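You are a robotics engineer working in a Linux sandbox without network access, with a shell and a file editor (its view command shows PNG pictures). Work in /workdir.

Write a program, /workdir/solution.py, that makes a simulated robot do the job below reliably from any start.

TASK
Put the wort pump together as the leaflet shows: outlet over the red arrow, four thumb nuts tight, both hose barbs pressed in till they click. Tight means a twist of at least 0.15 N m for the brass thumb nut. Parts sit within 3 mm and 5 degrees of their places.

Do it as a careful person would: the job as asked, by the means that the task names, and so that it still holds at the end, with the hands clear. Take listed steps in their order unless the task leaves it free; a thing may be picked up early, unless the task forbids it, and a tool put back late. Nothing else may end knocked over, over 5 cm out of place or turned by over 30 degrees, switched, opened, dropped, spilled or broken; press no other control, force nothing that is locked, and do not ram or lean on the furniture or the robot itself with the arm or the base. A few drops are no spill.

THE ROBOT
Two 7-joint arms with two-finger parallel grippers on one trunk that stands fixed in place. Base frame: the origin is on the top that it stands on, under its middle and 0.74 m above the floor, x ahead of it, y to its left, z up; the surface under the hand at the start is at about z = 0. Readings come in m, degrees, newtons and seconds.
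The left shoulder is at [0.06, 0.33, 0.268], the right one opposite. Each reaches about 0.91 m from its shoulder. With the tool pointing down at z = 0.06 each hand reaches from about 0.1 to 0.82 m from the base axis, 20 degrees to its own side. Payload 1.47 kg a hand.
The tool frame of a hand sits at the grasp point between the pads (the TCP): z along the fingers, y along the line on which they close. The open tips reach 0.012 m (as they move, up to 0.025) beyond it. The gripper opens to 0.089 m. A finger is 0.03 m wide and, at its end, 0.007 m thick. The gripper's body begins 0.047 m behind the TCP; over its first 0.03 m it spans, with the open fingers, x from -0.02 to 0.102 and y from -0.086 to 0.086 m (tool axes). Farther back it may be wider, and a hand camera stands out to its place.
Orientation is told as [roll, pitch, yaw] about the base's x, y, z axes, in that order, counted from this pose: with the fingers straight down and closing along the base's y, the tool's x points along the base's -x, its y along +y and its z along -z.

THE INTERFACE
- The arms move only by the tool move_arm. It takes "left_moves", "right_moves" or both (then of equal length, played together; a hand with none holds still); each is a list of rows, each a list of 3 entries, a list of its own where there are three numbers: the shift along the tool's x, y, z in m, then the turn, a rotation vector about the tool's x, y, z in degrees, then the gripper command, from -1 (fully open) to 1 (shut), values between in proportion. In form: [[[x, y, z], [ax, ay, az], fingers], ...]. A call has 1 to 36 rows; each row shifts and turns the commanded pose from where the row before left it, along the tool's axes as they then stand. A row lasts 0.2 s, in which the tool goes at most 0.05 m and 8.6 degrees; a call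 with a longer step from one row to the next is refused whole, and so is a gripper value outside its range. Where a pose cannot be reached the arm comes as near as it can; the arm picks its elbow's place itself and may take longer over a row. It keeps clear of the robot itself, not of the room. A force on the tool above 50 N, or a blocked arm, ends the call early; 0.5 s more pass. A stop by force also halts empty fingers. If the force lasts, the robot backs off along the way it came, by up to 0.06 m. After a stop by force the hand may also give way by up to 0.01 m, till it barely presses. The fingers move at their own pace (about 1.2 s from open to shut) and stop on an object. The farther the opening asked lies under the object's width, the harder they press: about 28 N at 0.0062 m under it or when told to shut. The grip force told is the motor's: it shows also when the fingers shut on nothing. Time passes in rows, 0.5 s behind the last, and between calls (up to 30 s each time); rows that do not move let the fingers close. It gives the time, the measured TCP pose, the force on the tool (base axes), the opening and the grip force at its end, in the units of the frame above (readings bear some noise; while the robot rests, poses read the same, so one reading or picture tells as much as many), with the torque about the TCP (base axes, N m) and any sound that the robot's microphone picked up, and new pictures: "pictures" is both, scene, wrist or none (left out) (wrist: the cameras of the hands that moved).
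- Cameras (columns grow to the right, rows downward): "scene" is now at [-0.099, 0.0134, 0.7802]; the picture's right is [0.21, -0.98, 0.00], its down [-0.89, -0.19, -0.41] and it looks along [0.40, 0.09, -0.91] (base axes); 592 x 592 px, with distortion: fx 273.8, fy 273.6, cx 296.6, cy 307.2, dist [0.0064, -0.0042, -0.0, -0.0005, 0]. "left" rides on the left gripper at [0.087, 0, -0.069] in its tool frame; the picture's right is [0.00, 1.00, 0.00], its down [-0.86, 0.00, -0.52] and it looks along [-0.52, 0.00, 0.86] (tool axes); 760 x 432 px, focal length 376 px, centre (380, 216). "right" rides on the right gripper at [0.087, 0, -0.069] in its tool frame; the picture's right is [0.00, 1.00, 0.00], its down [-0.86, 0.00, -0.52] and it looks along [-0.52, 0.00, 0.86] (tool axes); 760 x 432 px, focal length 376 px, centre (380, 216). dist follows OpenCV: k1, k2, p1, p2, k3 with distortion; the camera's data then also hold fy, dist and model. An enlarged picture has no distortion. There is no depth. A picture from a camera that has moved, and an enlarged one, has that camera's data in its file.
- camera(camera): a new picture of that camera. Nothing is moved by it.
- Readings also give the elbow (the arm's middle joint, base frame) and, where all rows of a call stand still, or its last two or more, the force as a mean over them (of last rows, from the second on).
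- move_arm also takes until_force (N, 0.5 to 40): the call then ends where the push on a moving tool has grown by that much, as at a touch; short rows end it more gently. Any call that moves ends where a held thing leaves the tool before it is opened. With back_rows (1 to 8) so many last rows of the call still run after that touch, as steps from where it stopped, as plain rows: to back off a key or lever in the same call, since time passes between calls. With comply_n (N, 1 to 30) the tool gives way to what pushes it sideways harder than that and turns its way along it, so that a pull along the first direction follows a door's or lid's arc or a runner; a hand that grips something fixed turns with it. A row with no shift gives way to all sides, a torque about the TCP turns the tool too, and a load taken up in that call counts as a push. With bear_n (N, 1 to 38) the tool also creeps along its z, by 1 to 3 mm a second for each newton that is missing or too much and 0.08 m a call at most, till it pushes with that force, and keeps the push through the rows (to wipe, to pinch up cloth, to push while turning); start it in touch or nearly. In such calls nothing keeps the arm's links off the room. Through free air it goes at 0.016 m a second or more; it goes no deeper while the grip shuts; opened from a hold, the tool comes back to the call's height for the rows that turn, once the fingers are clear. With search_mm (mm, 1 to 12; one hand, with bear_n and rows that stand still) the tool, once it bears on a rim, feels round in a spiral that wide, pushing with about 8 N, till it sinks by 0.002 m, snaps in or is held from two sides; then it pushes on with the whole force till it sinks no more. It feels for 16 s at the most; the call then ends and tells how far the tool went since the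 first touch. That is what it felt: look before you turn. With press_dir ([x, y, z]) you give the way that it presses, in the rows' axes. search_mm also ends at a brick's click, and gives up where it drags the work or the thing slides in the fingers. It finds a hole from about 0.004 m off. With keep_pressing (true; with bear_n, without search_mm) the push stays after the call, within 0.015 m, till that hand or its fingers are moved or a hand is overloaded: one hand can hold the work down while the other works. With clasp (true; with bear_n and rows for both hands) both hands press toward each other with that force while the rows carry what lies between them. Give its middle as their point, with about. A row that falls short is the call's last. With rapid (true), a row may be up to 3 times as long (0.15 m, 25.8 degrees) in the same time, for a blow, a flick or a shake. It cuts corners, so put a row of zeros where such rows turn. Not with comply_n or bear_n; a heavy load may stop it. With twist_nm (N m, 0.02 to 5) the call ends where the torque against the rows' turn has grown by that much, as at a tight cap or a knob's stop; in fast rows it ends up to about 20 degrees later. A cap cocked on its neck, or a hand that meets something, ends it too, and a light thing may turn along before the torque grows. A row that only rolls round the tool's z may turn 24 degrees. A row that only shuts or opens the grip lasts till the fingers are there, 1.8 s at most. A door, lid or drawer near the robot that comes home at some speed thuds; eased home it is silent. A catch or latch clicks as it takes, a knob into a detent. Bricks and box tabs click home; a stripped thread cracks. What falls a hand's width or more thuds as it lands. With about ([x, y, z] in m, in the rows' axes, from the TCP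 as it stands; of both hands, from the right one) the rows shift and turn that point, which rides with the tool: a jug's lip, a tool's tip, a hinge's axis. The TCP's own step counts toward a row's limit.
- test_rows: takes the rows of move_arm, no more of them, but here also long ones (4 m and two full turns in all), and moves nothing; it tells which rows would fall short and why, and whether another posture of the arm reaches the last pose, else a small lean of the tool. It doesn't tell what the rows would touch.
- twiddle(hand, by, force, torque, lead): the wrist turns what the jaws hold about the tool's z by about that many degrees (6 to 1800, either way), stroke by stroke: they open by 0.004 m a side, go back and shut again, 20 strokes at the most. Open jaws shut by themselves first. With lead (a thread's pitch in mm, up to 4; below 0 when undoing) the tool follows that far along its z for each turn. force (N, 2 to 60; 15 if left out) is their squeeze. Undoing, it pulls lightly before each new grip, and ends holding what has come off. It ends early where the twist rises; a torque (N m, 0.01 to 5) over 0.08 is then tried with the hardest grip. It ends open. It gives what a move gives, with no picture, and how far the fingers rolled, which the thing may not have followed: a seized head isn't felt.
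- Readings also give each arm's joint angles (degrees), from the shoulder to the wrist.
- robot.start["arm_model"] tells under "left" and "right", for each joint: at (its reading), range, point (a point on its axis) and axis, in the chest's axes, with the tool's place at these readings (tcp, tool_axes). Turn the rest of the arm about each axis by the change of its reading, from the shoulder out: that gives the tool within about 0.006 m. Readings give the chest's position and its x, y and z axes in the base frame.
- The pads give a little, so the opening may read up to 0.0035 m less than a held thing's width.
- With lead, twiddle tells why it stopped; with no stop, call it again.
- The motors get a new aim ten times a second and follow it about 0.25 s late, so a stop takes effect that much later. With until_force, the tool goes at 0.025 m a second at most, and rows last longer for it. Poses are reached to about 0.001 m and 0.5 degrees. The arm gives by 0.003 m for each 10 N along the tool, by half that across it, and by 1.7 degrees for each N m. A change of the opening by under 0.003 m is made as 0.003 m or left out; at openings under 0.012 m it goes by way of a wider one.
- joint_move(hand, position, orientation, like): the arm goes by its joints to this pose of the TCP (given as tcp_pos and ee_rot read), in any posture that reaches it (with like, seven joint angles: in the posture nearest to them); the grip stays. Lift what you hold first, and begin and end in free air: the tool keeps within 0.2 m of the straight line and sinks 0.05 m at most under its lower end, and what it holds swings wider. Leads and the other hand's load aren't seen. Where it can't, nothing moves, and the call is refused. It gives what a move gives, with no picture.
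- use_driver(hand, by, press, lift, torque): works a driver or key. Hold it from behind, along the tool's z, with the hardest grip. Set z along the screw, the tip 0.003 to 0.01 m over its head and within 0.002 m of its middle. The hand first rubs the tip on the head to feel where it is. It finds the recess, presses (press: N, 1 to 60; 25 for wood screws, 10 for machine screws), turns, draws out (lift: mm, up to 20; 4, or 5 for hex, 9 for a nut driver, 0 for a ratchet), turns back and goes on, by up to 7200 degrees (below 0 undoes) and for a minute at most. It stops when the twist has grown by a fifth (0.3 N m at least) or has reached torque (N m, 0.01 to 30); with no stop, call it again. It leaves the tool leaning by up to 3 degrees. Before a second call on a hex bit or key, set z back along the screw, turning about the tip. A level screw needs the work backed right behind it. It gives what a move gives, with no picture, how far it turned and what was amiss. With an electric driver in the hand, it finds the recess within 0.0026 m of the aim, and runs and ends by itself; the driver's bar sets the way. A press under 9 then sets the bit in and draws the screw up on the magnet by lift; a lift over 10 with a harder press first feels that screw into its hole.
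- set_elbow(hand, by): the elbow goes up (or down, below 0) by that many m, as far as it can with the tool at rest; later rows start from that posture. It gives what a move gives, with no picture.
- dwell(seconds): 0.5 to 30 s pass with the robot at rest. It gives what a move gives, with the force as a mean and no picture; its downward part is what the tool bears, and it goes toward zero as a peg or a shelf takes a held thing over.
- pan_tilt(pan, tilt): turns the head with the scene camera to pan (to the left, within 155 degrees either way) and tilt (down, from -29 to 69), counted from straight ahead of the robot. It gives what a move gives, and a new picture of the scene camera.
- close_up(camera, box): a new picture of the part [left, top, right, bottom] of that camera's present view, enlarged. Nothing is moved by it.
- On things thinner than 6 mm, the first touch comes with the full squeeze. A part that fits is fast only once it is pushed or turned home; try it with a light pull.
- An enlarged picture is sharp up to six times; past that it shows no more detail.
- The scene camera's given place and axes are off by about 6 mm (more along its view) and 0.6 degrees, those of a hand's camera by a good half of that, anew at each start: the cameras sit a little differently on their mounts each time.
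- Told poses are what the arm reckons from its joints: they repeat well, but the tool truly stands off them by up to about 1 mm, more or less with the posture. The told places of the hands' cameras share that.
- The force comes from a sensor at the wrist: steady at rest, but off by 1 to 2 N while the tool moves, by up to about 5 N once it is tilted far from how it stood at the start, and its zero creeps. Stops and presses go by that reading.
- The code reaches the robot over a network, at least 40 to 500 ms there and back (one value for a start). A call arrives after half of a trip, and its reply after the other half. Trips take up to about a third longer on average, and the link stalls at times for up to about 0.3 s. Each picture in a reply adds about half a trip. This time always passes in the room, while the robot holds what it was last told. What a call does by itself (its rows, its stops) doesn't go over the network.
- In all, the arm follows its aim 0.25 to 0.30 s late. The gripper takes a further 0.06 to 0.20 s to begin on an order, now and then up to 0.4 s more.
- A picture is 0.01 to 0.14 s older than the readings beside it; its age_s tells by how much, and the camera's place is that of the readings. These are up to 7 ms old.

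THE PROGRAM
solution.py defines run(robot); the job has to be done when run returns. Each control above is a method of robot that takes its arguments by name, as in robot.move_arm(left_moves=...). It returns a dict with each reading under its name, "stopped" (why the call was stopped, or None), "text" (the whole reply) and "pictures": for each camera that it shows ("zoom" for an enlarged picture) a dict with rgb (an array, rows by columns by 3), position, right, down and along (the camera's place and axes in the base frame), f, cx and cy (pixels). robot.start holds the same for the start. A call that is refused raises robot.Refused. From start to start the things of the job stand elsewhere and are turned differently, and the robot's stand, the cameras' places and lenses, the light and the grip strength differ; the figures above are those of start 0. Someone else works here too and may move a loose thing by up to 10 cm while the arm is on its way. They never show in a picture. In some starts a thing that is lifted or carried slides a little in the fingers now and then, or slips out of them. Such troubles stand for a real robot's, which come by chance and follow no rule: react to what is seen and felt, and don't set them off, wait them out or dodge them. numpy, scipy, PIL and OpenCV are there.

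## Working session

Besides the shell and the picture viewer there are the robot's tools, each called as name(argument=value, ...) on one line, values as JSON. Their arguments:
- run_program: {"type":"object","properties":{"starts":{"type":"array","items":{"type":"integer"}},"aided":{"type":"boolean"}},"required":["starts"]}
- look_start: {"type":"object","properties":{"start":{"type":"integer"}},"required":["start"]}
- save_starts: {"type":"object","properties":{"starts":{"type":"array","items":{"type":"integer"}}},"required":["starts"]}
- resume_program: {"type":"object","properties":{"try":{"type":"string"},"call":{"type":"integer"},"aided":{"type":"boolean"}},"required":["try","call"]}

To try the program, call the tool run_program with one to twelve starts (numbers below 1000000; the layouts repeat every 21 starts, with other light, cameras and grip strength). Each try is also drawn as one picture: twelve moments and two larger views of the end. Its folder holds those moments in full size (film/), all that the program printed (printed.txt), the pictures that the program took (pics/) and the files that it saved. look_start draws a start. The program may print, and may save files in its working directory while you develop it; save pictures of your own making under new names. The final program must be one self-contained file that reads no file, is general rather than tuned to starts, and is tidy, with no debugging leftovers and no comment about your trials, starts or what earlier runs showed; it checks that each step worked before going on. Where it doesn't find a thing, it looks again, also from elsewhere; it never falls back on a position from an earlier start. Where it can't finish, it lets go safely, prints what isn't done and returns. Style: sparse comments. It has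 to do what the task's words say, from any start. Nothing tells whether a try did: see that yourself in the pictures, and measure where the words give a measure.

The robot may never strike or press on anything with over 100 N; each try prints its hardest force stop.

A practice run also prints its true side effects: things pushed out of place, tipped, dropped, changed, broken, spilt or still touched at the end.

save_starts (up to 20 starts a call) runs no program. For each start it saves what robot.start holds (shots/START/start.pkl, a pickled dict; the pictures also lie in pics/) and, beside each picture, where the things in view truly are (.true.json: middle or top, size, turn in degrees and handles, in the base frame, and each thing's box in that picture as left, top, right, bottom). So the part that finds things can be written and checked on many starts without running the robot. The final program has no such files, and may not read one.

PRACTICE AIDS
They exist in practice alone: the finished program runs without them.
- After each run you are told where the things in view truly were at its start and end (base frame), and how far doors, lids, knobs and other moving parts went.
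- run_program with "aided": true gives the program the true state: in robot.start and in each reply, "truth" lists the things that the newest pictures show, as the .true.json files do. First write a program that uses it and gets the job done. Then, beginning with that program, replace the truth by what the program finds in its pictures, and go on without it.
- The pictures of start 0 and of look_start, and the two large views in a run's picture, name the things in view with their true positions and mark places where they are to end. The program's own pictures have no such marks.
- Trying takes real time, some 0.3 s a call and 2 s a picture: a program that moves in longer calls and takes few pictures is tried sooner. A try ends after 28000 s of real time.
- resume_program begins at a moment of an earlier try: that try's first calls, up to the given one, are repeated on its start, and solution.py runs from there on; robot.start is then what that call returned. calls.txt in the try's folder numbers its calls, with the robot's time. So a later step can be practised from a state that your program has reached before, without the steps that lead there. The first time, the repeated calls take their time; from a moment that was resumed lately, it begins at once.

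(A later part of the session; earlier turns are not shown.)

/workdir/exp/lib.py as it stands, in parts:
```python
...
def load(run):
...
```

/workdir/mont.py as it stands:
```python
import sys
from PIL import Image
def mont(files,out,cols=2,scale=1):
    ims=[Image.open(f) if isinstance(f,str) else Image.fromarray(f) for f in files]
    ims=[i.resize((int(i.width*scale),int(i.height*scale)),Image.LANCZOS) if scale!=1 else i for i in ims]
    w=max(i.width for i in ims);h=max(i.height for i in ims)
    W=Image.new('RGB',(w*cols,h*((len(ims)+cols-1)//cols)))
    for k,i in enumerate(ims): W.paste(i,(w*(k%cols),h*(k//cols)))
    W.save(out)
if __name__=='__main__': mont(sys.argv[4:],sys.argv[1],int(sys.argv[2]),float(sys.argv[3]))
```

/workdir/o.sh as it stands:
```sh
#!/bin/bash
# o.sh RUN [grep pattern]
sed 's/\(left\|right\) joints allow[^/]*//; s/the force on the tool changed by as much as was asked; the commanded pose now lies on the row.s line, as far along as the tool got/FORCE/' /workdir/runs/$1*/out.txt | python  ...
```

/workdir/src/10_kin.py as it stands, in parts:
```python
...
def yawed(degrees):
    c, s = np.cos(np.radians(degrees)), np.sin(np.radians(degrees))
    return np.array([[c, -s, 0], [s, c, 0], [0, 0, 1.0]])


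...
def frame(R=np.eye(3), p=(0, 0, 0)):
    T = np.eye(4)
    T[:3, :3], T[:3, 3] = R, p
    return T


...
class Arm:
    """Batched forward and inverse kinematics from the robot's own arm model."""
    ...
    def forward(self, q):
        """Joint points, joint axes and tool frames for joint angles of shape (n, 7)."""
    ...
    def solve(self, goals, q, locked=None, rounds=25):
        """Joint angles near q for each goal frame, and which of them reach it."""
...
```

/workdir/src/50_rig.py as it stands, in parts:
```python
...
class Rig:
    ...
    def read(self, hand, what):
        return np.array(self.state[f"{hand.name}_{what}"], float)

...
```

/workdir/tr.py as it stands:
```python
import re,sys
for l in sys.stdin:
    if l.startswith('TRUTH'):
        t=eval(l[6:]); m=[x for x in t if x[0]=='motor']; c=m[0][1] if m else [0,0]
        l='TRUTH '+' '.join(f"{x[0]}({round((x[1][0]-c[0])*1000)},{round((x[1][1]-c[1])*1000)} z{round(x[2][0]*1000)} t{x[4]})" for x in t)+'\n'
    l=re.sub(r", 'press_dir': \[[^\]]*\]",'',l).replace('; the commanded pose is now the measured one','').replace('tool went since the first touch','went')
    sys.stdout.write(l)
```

```bash
cd /workdir && ./o.sh 018 . 200 | sed -n 8,32p; echo; ./o.sh 020 . 220 | tail -n 42; ./o.sh 016 '^[^ ]' 220 | head -60
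```

```text
   6 move_ l t452.5 r14 [0.4746, 0.1638, 0.0484] [-0.1, 0.1, 75.1] F [0.0, -0.6, 0.5] w 0.0319 0.1 {'until_force': 7} 
   7 move_ l t454.3 r16 [0.4751, 0.1633, 0.0307] [-0.1, 0.1, 75.0] F [0.2, -0.4, 0.7] w 0.0319 0.0 {'until_force': 7} 
   8 move_ l t455.9 r19 [0.4746, 0.1635, 0.0303] [-0.1, 0.1, 75.0] F [0.2, -0.5, 0.8] w 0.0229 27.8  
   9 move_ l t457.2 r21 [0.475, 0.1638, 0.0484] [-0.1, 0.1, 75.0] F [0.1, -0.6, 0.0] w 0.0229 28.0  
   10 move_ l t458.6 r24 [0.4751, 0.163, 0.0993] [-0.1, 0.1, 75.0] F [0.5, -0.3, 0.1] w 0.0229 27.8  
   11 joint l t463.4 r34 [0.3535, 0.1815, 0.2252] [-0.2, -0.3, -93.2] F [0.1, -0.7, -0.1] w 0.0229 28.2  
   12 close_up {'camera': 'left', 'box': [74, 0, 587, 291]} 
pump [ 3.3320e+02  2.2571e+02 -2.8000e-01] [   0.11    0.15 -108.26]
   13 move_ l t465.2 r39 [0.3546, 0.1827, 0.1617] [0.1, 0.1, -93.3] F [0.0, -0.5, -0.3] w 0.0229 28.1  
   14 move_ l t466.7 r45 [0.3541, 0.1824, 0.157] [0.0, 0.1, -93.3] F [-0.1, 0.2, -0.3] w 0.0229 27.9 {'until_force': 4} / stopped in row 4 (left hand): FORCE
RESULT touch [-0.3 -0.2  7. ] [-0.1  0.2 -0.3] [-0.03  0.   -0.02] [ 24.6 -22.1   2.1 151.1   0.9  51.1 112.7]
   15 move_ l t467.7 r50 [0.3544, 0.1825, 0.1588] [0.1, 0.1, -93.3] F [0.0, -0.5, 0.1] w 0.0229 28.4  
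   16 move_ l t470.4 r64 [0.3545, 0.1823, 0.1581] [0.0, -0.3, 26.8] F [-0.3, -0.7, 0.1] w 0.0229 28.2 {'twist_nm': 0.1} 
RESULT turn 0 [ 0.1 -0.3  8.1] [-0.3 -0.7  0.1] [ 0.05  0.02 -0.01] [  65.8  -28.1  -38.1  150.4  -21.3   54.2 -109.3]
   17 close_up {'camera': 'left', 'box': [226, 194, 525, 364]} 
[([0.332, 0.225, 0.065], -108.0), ([0.354, 0.182, 0.136], -8.0)]
   18 move_ l t475.1 r76 [0.3539, 0.1826, 0.1575] [-0.1, 0.2, -93.1] F [-1.5, -0.6, 0.6] w 0.0229 27.6  
RESULT back [-0.5 -0.   7.5] [-1.5 -0.6  0.6] [0.1  0.03 0.03] [ 22.8 -22.1   3.8 151.    1.7  51.3 112.1]
   19 move_ l t477.9 r92 [0.3536, 0.1819, 0.1568] [0.0, -0.2, 26.4] F [-1.1, -2.3, 0.3] w 0.0229 27.4 {'twist_nm': 0.1} 
RESULT turn 1 [-0.8 -0.7  6.8] [-1.1 -2.3  0.3] [-0.11 -0.04  0.01] [  65.8  -28.   -38.1  150.5  -21.2   54.  -109.7]
   20 move_ l t482.0 r102 [0.3541, 0.1826, 0.1567] [0.1, 0.2, -93.2] F [-2.3, -0.4, 0.3] w 0.0229 28.4 {'rapid': True} 
RESULT back [-0.3 -0.   6.7] [-2.3 -0.4  0.3] [0.07 0.04 0.02] [ 23.4 -22.1   3.3 151.2   1.3  51.  112.4]
   21 move_ l t484.8 r119 [0.3534, 0.1822, 0.156] [-0.2, 0.0, 26.5] F [-2.2, -2.6, 0.4] w 0.0229 28.0 {'twist_nm': 0.1} 
RESULT turn 2 [-1.  -0.4  6. ] [-2.2 -2.6  0.4] [-0.02  0.04  0.03] [  65.7  -28.   -38.2  150.7  -21.    53.7 -109.8]
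   22 move_ l t489.4 r133 [0.3542, 0.1831, 0.1564] [0.0, 0.1, -93.2] F [-2.2, -0.6, 0.7] w 0.0229 27.9  

   21 move_ l t485.1 r175 [0.3511, 0.2339, 0.1587] [1.2, -59.8, -156.5] F [1.7, -1.2, -0.6] w 0.022 27.8 {'bear_n': 5, 'search_mm': 3} / the left went: [-0.0007, -0.0001, -0.0003] / stopped in row 1 (left hand): it sank 
RESULT search [-0.4 -0.3  1.7] [ 1.7 -1.2 -0.6] [ 0.05  0.22 -0.25] 0.0
   22 close_up {'camera': 'left', 'box': [170, 174, 583, 408]} 
[([0.332, 0.225, 0.065], 0, [0.0, 0.13]), ([0.331, 0.225, 0.152], 1, [0.129, 0.175])]
   23 move_ l t502.8 r301 [0.351, 0.2338, 0.1585] [1.1, -59.9, -156.3] F [3.5, 0.7, 7.2] w 0.022 27.8 {'bear_n': 12, 'search_mm': 1} / the left went: [-0.0002, 0.0, 0.0001]
RESULT push 12 [-0.5 -0.4  1.5] [3.5 0.7 7.2] [-0.02  0.35 -0.28] 0.0
{}
   24 move_ l t519.7 r445 [0.3508, 0.2337, 0.1586] [1.4, -59.8, -156.5] F [5.2, 1.5, 7.2] w 0.022 28.2 {'bear_n': 20, 'search_mm': 1} / the left went: [-0.0002, -0.0001, 0.0]
RESULT push 20 [-0.7 -0.5  1.6] [5.2 1.5 7.2] [ 0.    0.32 -0.27] 0.0
{}
   25 move_ l t536.6 r602 [0.3506, 0.2339, 0.1586] [1.3, -59.8, -155.7] F [5.4, 3.5, 6.9] w 0.022 28.2 {'bear_n': 28, 'search_mm': 1} / the left went: [-0.0002, 0.0002, 0.0]
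RESULT push 28 [-0.9 -0.3  1.6] [5.4 3.5 6.9] [ 0.01  0.34 -0.29] 0.0
{}
   26 close_up {'camera': 'left', 'box': [169, 174, 583, 409]} 
[([0.332, 0.225, 0.065], 0, [0.0, 0.13]), ([0.331, 0.225, 0.152], 0, [0.129, 0.174])]
   27 move_ l t538.6 r620 [0.3506, 0.234, 0.1586] [1.1, -59.9, -155.6] F [1.5, -1.0, -1.5] w 0.0264 0.1  
   28 move_ l t540.4 r622 [0.3475, 0.2317, 0.1959] [1.1, -59.9, -156.2] F [1.4, -1.2, -1.0] w 0.0267 0.1  
   29 move_ l t541.3 r624 [0.3477, 0.2316, 0.2254] [1.1, -59.8, -156.2] F [1.3, -1.1, -1.6] w 0.0264 0.0  
   30 close_up {'camera': 'left', 'box': [157, 0, 586, 244]} 
[([0.332, 0.225, 0.065], 0, [0.0, 0.13]), ([0.331, 0.225, 0.152], 0, [0.129, 0.174])]
   31 move_ l t543.1 r627 [0.3478, 0.2316, 0.2254] [1.1, -59.9, -156.2] F [1.3, -1.3, -1.7] w 0.0 22.8  
   32 joint l t544.4 r629 [0.3034, 0.2224, 0.284] [1.1, -59.8, -156.2] F [1.7, -1.1, -1.3] w 0.0 22.7  
   33 joint l t546.3 r632 [0.3334, 0.2253, 0.2372] [0.0, -0.2, -134.8] F [-0.1, -0.2, 0.6] w 0.0 23.0  
   34 close_up {'camera': 'left', 'box': [233, 116, 519, 279]} 
[([0.332, 0.225, 0.065], 0, [0.0, 0.13]), ([0.331, 0.225, 0.152], 0, [0.129, 0.174])]
   35 move_ l t547.6 r634 [0.3328, 0.2247, 0.2094] [0.0, -0.3, -134.9] F [0.0, -0.3, 0.4] w 0.0 23.0  
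   36 move_ l t550.0 r641 [0.3335, 0.2248, 0.199] [0.0, -0.2, -134.9] F [0.2, -0.2, 0.9] w 0.0 22.9 {'until_force': 4} / stopped in row 8 (left hand): FORCE
RESULT top [ 0.6 -0.1  1.3] [ 0.2 -0.2  0.9] [0.05 0.02 0.01] 0.0
   37 move_ l t552.0 r655 [0.3338, 0.2247, 0.1988] [0.2, -0.2, -134.9] F [-1.7, 0.3, 8.1] w 0.0 21.9 {'bear_n': 8} 
RESULT press 8 [ 0.9 -0.2  1.1] [-1.7  0.3  8.1] [0.06 0.08 0.  ] 0.0
   38 move_ l t553.9 r669 [0.3347, 0.2242, 0.1984] [0.3, -0.2, -134.9] F [-3.1, 0.6, 13.5] w 0.0 22.6 {'bear_n': 14} 
RESULT press 14 [ 1.8 -0.7  0.7] [-3.1  0.6 13.5] [0.05 0.17 0.  ] 0.0
   39 move_ l t555.9 r685 [0.3345, 0.224, 0.1976] [0.2, 0.1, -134.9] F [-7.2, 2.2, 20.5] w 0.0 21.2 {'bear_n': 20} / heard: snap
RESULT press 20 [ 1.6 -0.9 -0.1] [-7.2  2.2 20.5] [0.11 0.27 0.  ] 0.0
   40 move_ l t557.8 r703 [0.3346, 0.224, 0.1976] [0.4, 0.2, -134.9] F [-6.6, 2.1, 23.5] w 0.0 22.1 {'bear_n': 26} 
RESULT press 26 [ 1.7 -0.9 -0.1] [-6.6  2.1 23.5] [0.09 0.28 0.  ] 0.0
   41 move_ l t559.8 r719 [0.335, 0.2239, 0.1974] [0.4, 0.2, -134.9] F [-10.5, 3.5, 31.7] w 0.0 22.1 {'bear_n': 32} 
RESULT press 32 [ 2.1 -1.  -0.3] [-10.5   3.5  31.7] [ 0.12  0.36 -0.01] 0.0
   42 move_ l t561.0 r726 [0.3314, 0.2254, 0.2211] [-0.2, -0.1, -134.9] F [0.1, -0.5, 0.3] w 0.04 0.1  
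   43 close_up {'camera': 'left', 'box': [225, 124, 535, 300]} 
[([0.332, 0.225, 0.065], 0, [0.0, 0.13]), ([0.332, 0.224, 0.151], 0, [0.128, 0.173])]
real 727 cpu 4
=== step 6 sleeve
plan sleeve left lean 0 merit 1.46 False
measure sleeve 0.78 0.54 [ 0.3829  0.543  -0.    ] 0.0
in hand sleeve 0.78 0.93 shift [ 2.04  0.54 -2.06] turn [-0.15 -0.45 -0.01]
pump [334.21 226.15   0.89] [-9.0000e-02 -2.0000e-02 -1.0945e+02]
lowered sleeve [-0.6  0.3 36.9] drop 0.0
lowered sleeve [-2.1  2.2  1.2] drop 0.0
TRUTH motor(0,0 z0 t0) housing(-4,-14 z66 t0) washer(2,1 z106 t0) impeller(2,1 z83 t0) seal(2,0 z106 t0) sleeve(22,-42 z94 t0)
=== step 7 sleeve
plan sleeve left lean 0 merit 1.4 False
measure sleeve 0.78 0.56 [0.3286 0.5119 0.    ] 0.0
in hand sleeve 0.64 0.77 shift [1.43 0.07 0.87] turn [-0.24  6.99  0.21]
pump [332.91 225.25  -0.81] [ 2.0000e-02  2.0000e-01 -1.0869e+02]
lowered sleeve [ 0.2 -0.1 36.6] drop 0.0
lowered sleeve [-0.9  0.4 -0.1] drop 0.0
TRUTH motor(0,0 z0 t0) housing(-4,-14 z66 t0) washer(2,1 z106 t0) impeller(2,1 z83 t0) seal(2,0 z106 t0) sleeve(-21,43 z94 t0) sleeve(22,-42 z94 t0)
=== step 8 sleeve
plan sleeve right lean 0 merit 1.29 False
plan sleeve right lean 0 merit 1.46 False
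measure sleeve 0.86 0.49 [0.2182 0.1733 0.    ] 0.0
in hand sleeve 0.59 0.8 shift [ 2.11 -0.18 -2.4 ] turn [-0.29 -0.6  -0.02]
pump [3.3286e+02 2.2616e+02 2.9000e-01] [  -0.3    -0.11 -108.09]
lowered sleeve [0.6 0.8 2.1] drop 0.0
lowered sleeve [ 0.3 -1.   2. ] drop 0.0
TRUTH motor(0,0 z0 t0) housing(-4,-14 z66 t0) washer(2,1 z106 t0) impeller(2,1 z83 t0) seal(2,0 z106 t0) sleeve(-42,-22 z94 t0) sleeve(-22,43 z94 t0) sleeve(22,-42 z94 t0)
=== step 9 sleeve
plan sleeve right lean 25 merit 1.15 False
measure sleeve 0.84 0.63 [0.2001 0.3762 0.    ] 0.0
in hand sleeve 0.5 0.77 shift [ 0.77 -0.53 -1.27] turn [-0.11  2.28 -0.69]
pump [ 3.3276e+02  2.2530e+02 -1.1000e-01] [ 0.0000e+00 -2.0000e-02 -1.0788e+02]
lowered sleeve [0.  0.3 2. ] drop 0.0
TRUTH motor(0,0 z0 t0) housing(-4,-14 z66 t0) shaft(1,1 z69 t1) washer(2,1 z106 t0) impeller(2,1 z83 t0) seal(2,0 z106 t0) sleeve(-42,-22 z94 t0) sleeve(-22,43 z94 t0) sleeve(22,-42 z94 t0) sleeve(43,22 z94 t0)
=== step 10 cover
plan cover left lean 0 merit 1.49 False
measure cover 0.83 0.93 [ 0.3487  0.6642 -0.    ] 60.4
in hand cover 0.59 0.88 shift [-0.76  0.16 -0.01] turn [ 0.06  0.12 -0.04]
pump [ 3.3221e+02  2.2435e+02 -2.0000e-01] [ 6.0000e-02 -1.4000e-01 -1.0835e+02]
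lowered cover [ 0.1 -0.1  8.4] drop 0.0
lowered cover [-1. -0.  0.] drop 0.0
TRUTH motor(0,0 z0 t0) housing(-4,-14 z66 t0) shaft(1,0 z69 t0) washer(1,1 z106 t0) impeller(1,1 z83 t0) seal(2,0 z106 t0) cover(0,-1 z112 t0) sleeve(-43,-22 z94 t0) sleeve(-21,43 z94 t0) sleeve(22,-42 z94 t0) sleeve(43,
mounts [array([ 1.82,  2.09, -4.34]), array([1.18, 2.1 , 5.76])]
real 462 cpu 14
```

```bash
cd /workdir && cat > /tmp/t.py <<'E'
exec(open('/workdir/exp/lib.py').read())
st=pickle.load(open('/workdir/runs/016_start2/state_11_call295.pkl','rb'))['start']
arm=Arm(st['arm_model']['left'],np.array(st['chest position']))
q=np.array([[24.6,-22.1,2.1,151.1,0.9,51.1,112.7]]); T=arm.forward(q)[2]
for i in range(10):
    T=T@frame(yawed(24)); q,ok=arm.solve(T,q); print(q.round(1),ok)
print(arm.low,arm.high)
E
python /tmp/t.py; time python exp/t5.py 007_start0 007_start12 007_start16 2>&1 | cut -c1-150
```

```text
[[ 28.5 -22.1  -1.8 151.1  -1.   51.1  90.2]] [ True]
[[ 32.5 -22.2  -5.7 151.1  -2.9  51.1  67.7]] [ True]
[[ 36.4 -22.4  -9.5 151.1  -4.8  51.2  45.3]] [ True]
[[ 40.4 -22.7 -13.4 151.   -6.7  51.4  22.8]] [ True]
[[ 44.4 -23.1 -17.4 151.   -8.7  51.6   0.5]] [ True]
[[ 48.5 -23.7 -21.4 150.9 -10.8  51.9 -21.8]] [ True]
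[[ 52.6 -24.4 -25.5 150.8 -13.1  52.3 -44. ]] [ True]
[[ 56.9 -25.3 -29.6 150.7 -15.5  52.7 -66.1]] [ True]
[[ 61.2 -26.4 -33.8 150.6 -18.1  53.4 -88. ]] [ True]
[[  65.7  -27.8  -38.1  150.4  -20.9   54.2 -109.7]] [ True]
[-175. -116. -175.   -3. -175.  -95. -175.] [175. 118. 175. 181. 175. 178. 175.]
007_start0 motor [0.25 0.16] {}
   housing [0.42 0.22] left lean 0 merit 1.43 drop 0 0.7
   shaft [ 0.16 -0.15] left lean 0 merit 1.38 drop 0 0.4
   washer [ 0.12 -0.11] left lean 0 merit 1.33 drop 35 1.0
   impeller [0.34 0.42] left lean 0 merit 1.28 drop 21 0.6
   washer [ 0.08 -0.07] left lean 12 merit 1.22 drop 7 0.5
   seal [ 0.18 -0.01] right lean 0 merit 1.39 drop 4 0.2
   sleeve [0.32 0.34] right lean 0 merit 1.38 drop 0 0.7
   sleeve [0.22 0.29] right lean 12 merit 1.24 drop 0 0.5
   sleeve [0.51 0.13] right lean 0 merit 1.43 drop 0 0.5
   sleeve [0.64 0.26] left lean 12 merit 1.29 drop 0 0.5
   cover [0.48 0.43] left lean 0 merit 1.5 drop 0 0.5
   nut [ 0.05 -0.17] left lean 0 merit 1.16 drop 0 0.4
   nut [ 0.16 -0.25] RELAY ('left', 12, 0.0224, np.float64(0.48), array([ 0.37, -0.02])) 2.0
   nut [0.35 0.03] right lean 0 merit 1.51 drop 0 0.3
   nut [-0.06  0.09] left lean 0 merit 1.08 drop 0 0.3
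   blue barb [ 0.24 -0.16] left lean 75 merit 1.0 drop 0 0.8
   red barb [ 0.01 -0.13] left lean 35 merit 1.3 drop 0 0.8
007_start12 motor [0.27 0.12] {'impeller': 0}
   housing [0.49 0.17] right lean 0 merit 1.5 drop 0 0.8
   shaft [ 0.13 -0.22] left lean 12 merit 1.22 drop 0 0.5
   washer [ 0.09 -0.18] left lean 12 merit 1.26 drop 35 0.7
   impeller none
   washer [ 0.05 -0.14] left lean 12 merit 1.26 drop 7 0.5
   seal [ 0.14 -0.08] left lean 0 merit 1.38 drop 4 0.3
   sleeve [0.37 0.37] left lean 0 merit 1.4 drop 0 0.5
   sleeve [0.31 0.28] right lean 0 merit 1.43 drop 0 0.5
   sleeve [0.28 0.24] right lean 0 merit 1.42 drop 0 0.5
   sleeve [0.42 0.05] left lean 0 merit 1.45 drop 0 0.6
   cover [0.51 0.34] left lean 0 merit 1.54 drop 0 0.6
   nut [ 0.2  -0.24] left lean 0 merit 1.3 drop 0 0.3
   nut [-0.08 -0.05] RELAY ('left', 40, 0.0224, np.float64(-0.19), array([0.43, 0.08])) 1.1
   nut [0.1  0.09] right lean 0 merit 1.44 drop 0 0.3
   nut [0.23 0.01] right lean 0 merit 1.52 drop 0 0.3
   blue barb [0.18 0.21] right lean 90 merit 0.71 drop 0 1.1
   red barb [ 0.34 -0.08] right lean 45 merit 0.96 drop 0 2.8
007_start16 motor [0.37 0.18] {'impeller': 0, 'sleeve': 3}
   housing [0.43 0.41] left lean 0 merit 1.5 drop 0 0.6
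   shaft [ 0.48 -0.1 ] right lean 0 merit 1.44 drop 0 0.3
   washer [ 0.37 -0.12] left lean 0 merit 1.38 drop 35 0.9
   impeller none
   washer [ 0.43 -0.11] left lean 0 merit 1.39 drop 7 0.5
   seal [ 0.38 -0.01] left lean 0 merit 1.39 drop 4 0.3
   sleeve [0.2  0.16] right lean 0 merit 1.44 drop 0 0.5
   sleeve [0.18 0.04] right lean 0 merit 1.44 drop 0 0.5
   sleeve [0.62 0.43] left lean 0 merit 1.45 drop 0 0.3
   sleeve none
   cover [0.5  0.65] left lean 0 merit 1.54 drop 0 0.4
   nut [ 0.12 -0.14] left lean 0 merit 1.5 drop 0 0.3
   nut [0.23 0.36] RELAY ('right', 12, 0.0224, np.float64(0.5), array([0.21, 0.  ])) 1.9
   nut [ 0.44 -0.25] right lean 0 merit 1.49 drop 0 0.3
   nut [0.17 0.23] RELAY ('right', 12, 0.0224, np.float64(0.57), array([0.21, 0.  ])) 2.1
   blue barb [ 0.42 -0.17] right lean 75 merit 1.03 drop 0 0.3
   red barb [0.25 0.1 ] left lean 35 merit 1.27 drop 0 1.2
real	1m17.763s
user	1m17.394s
sys	0m0.728s
```

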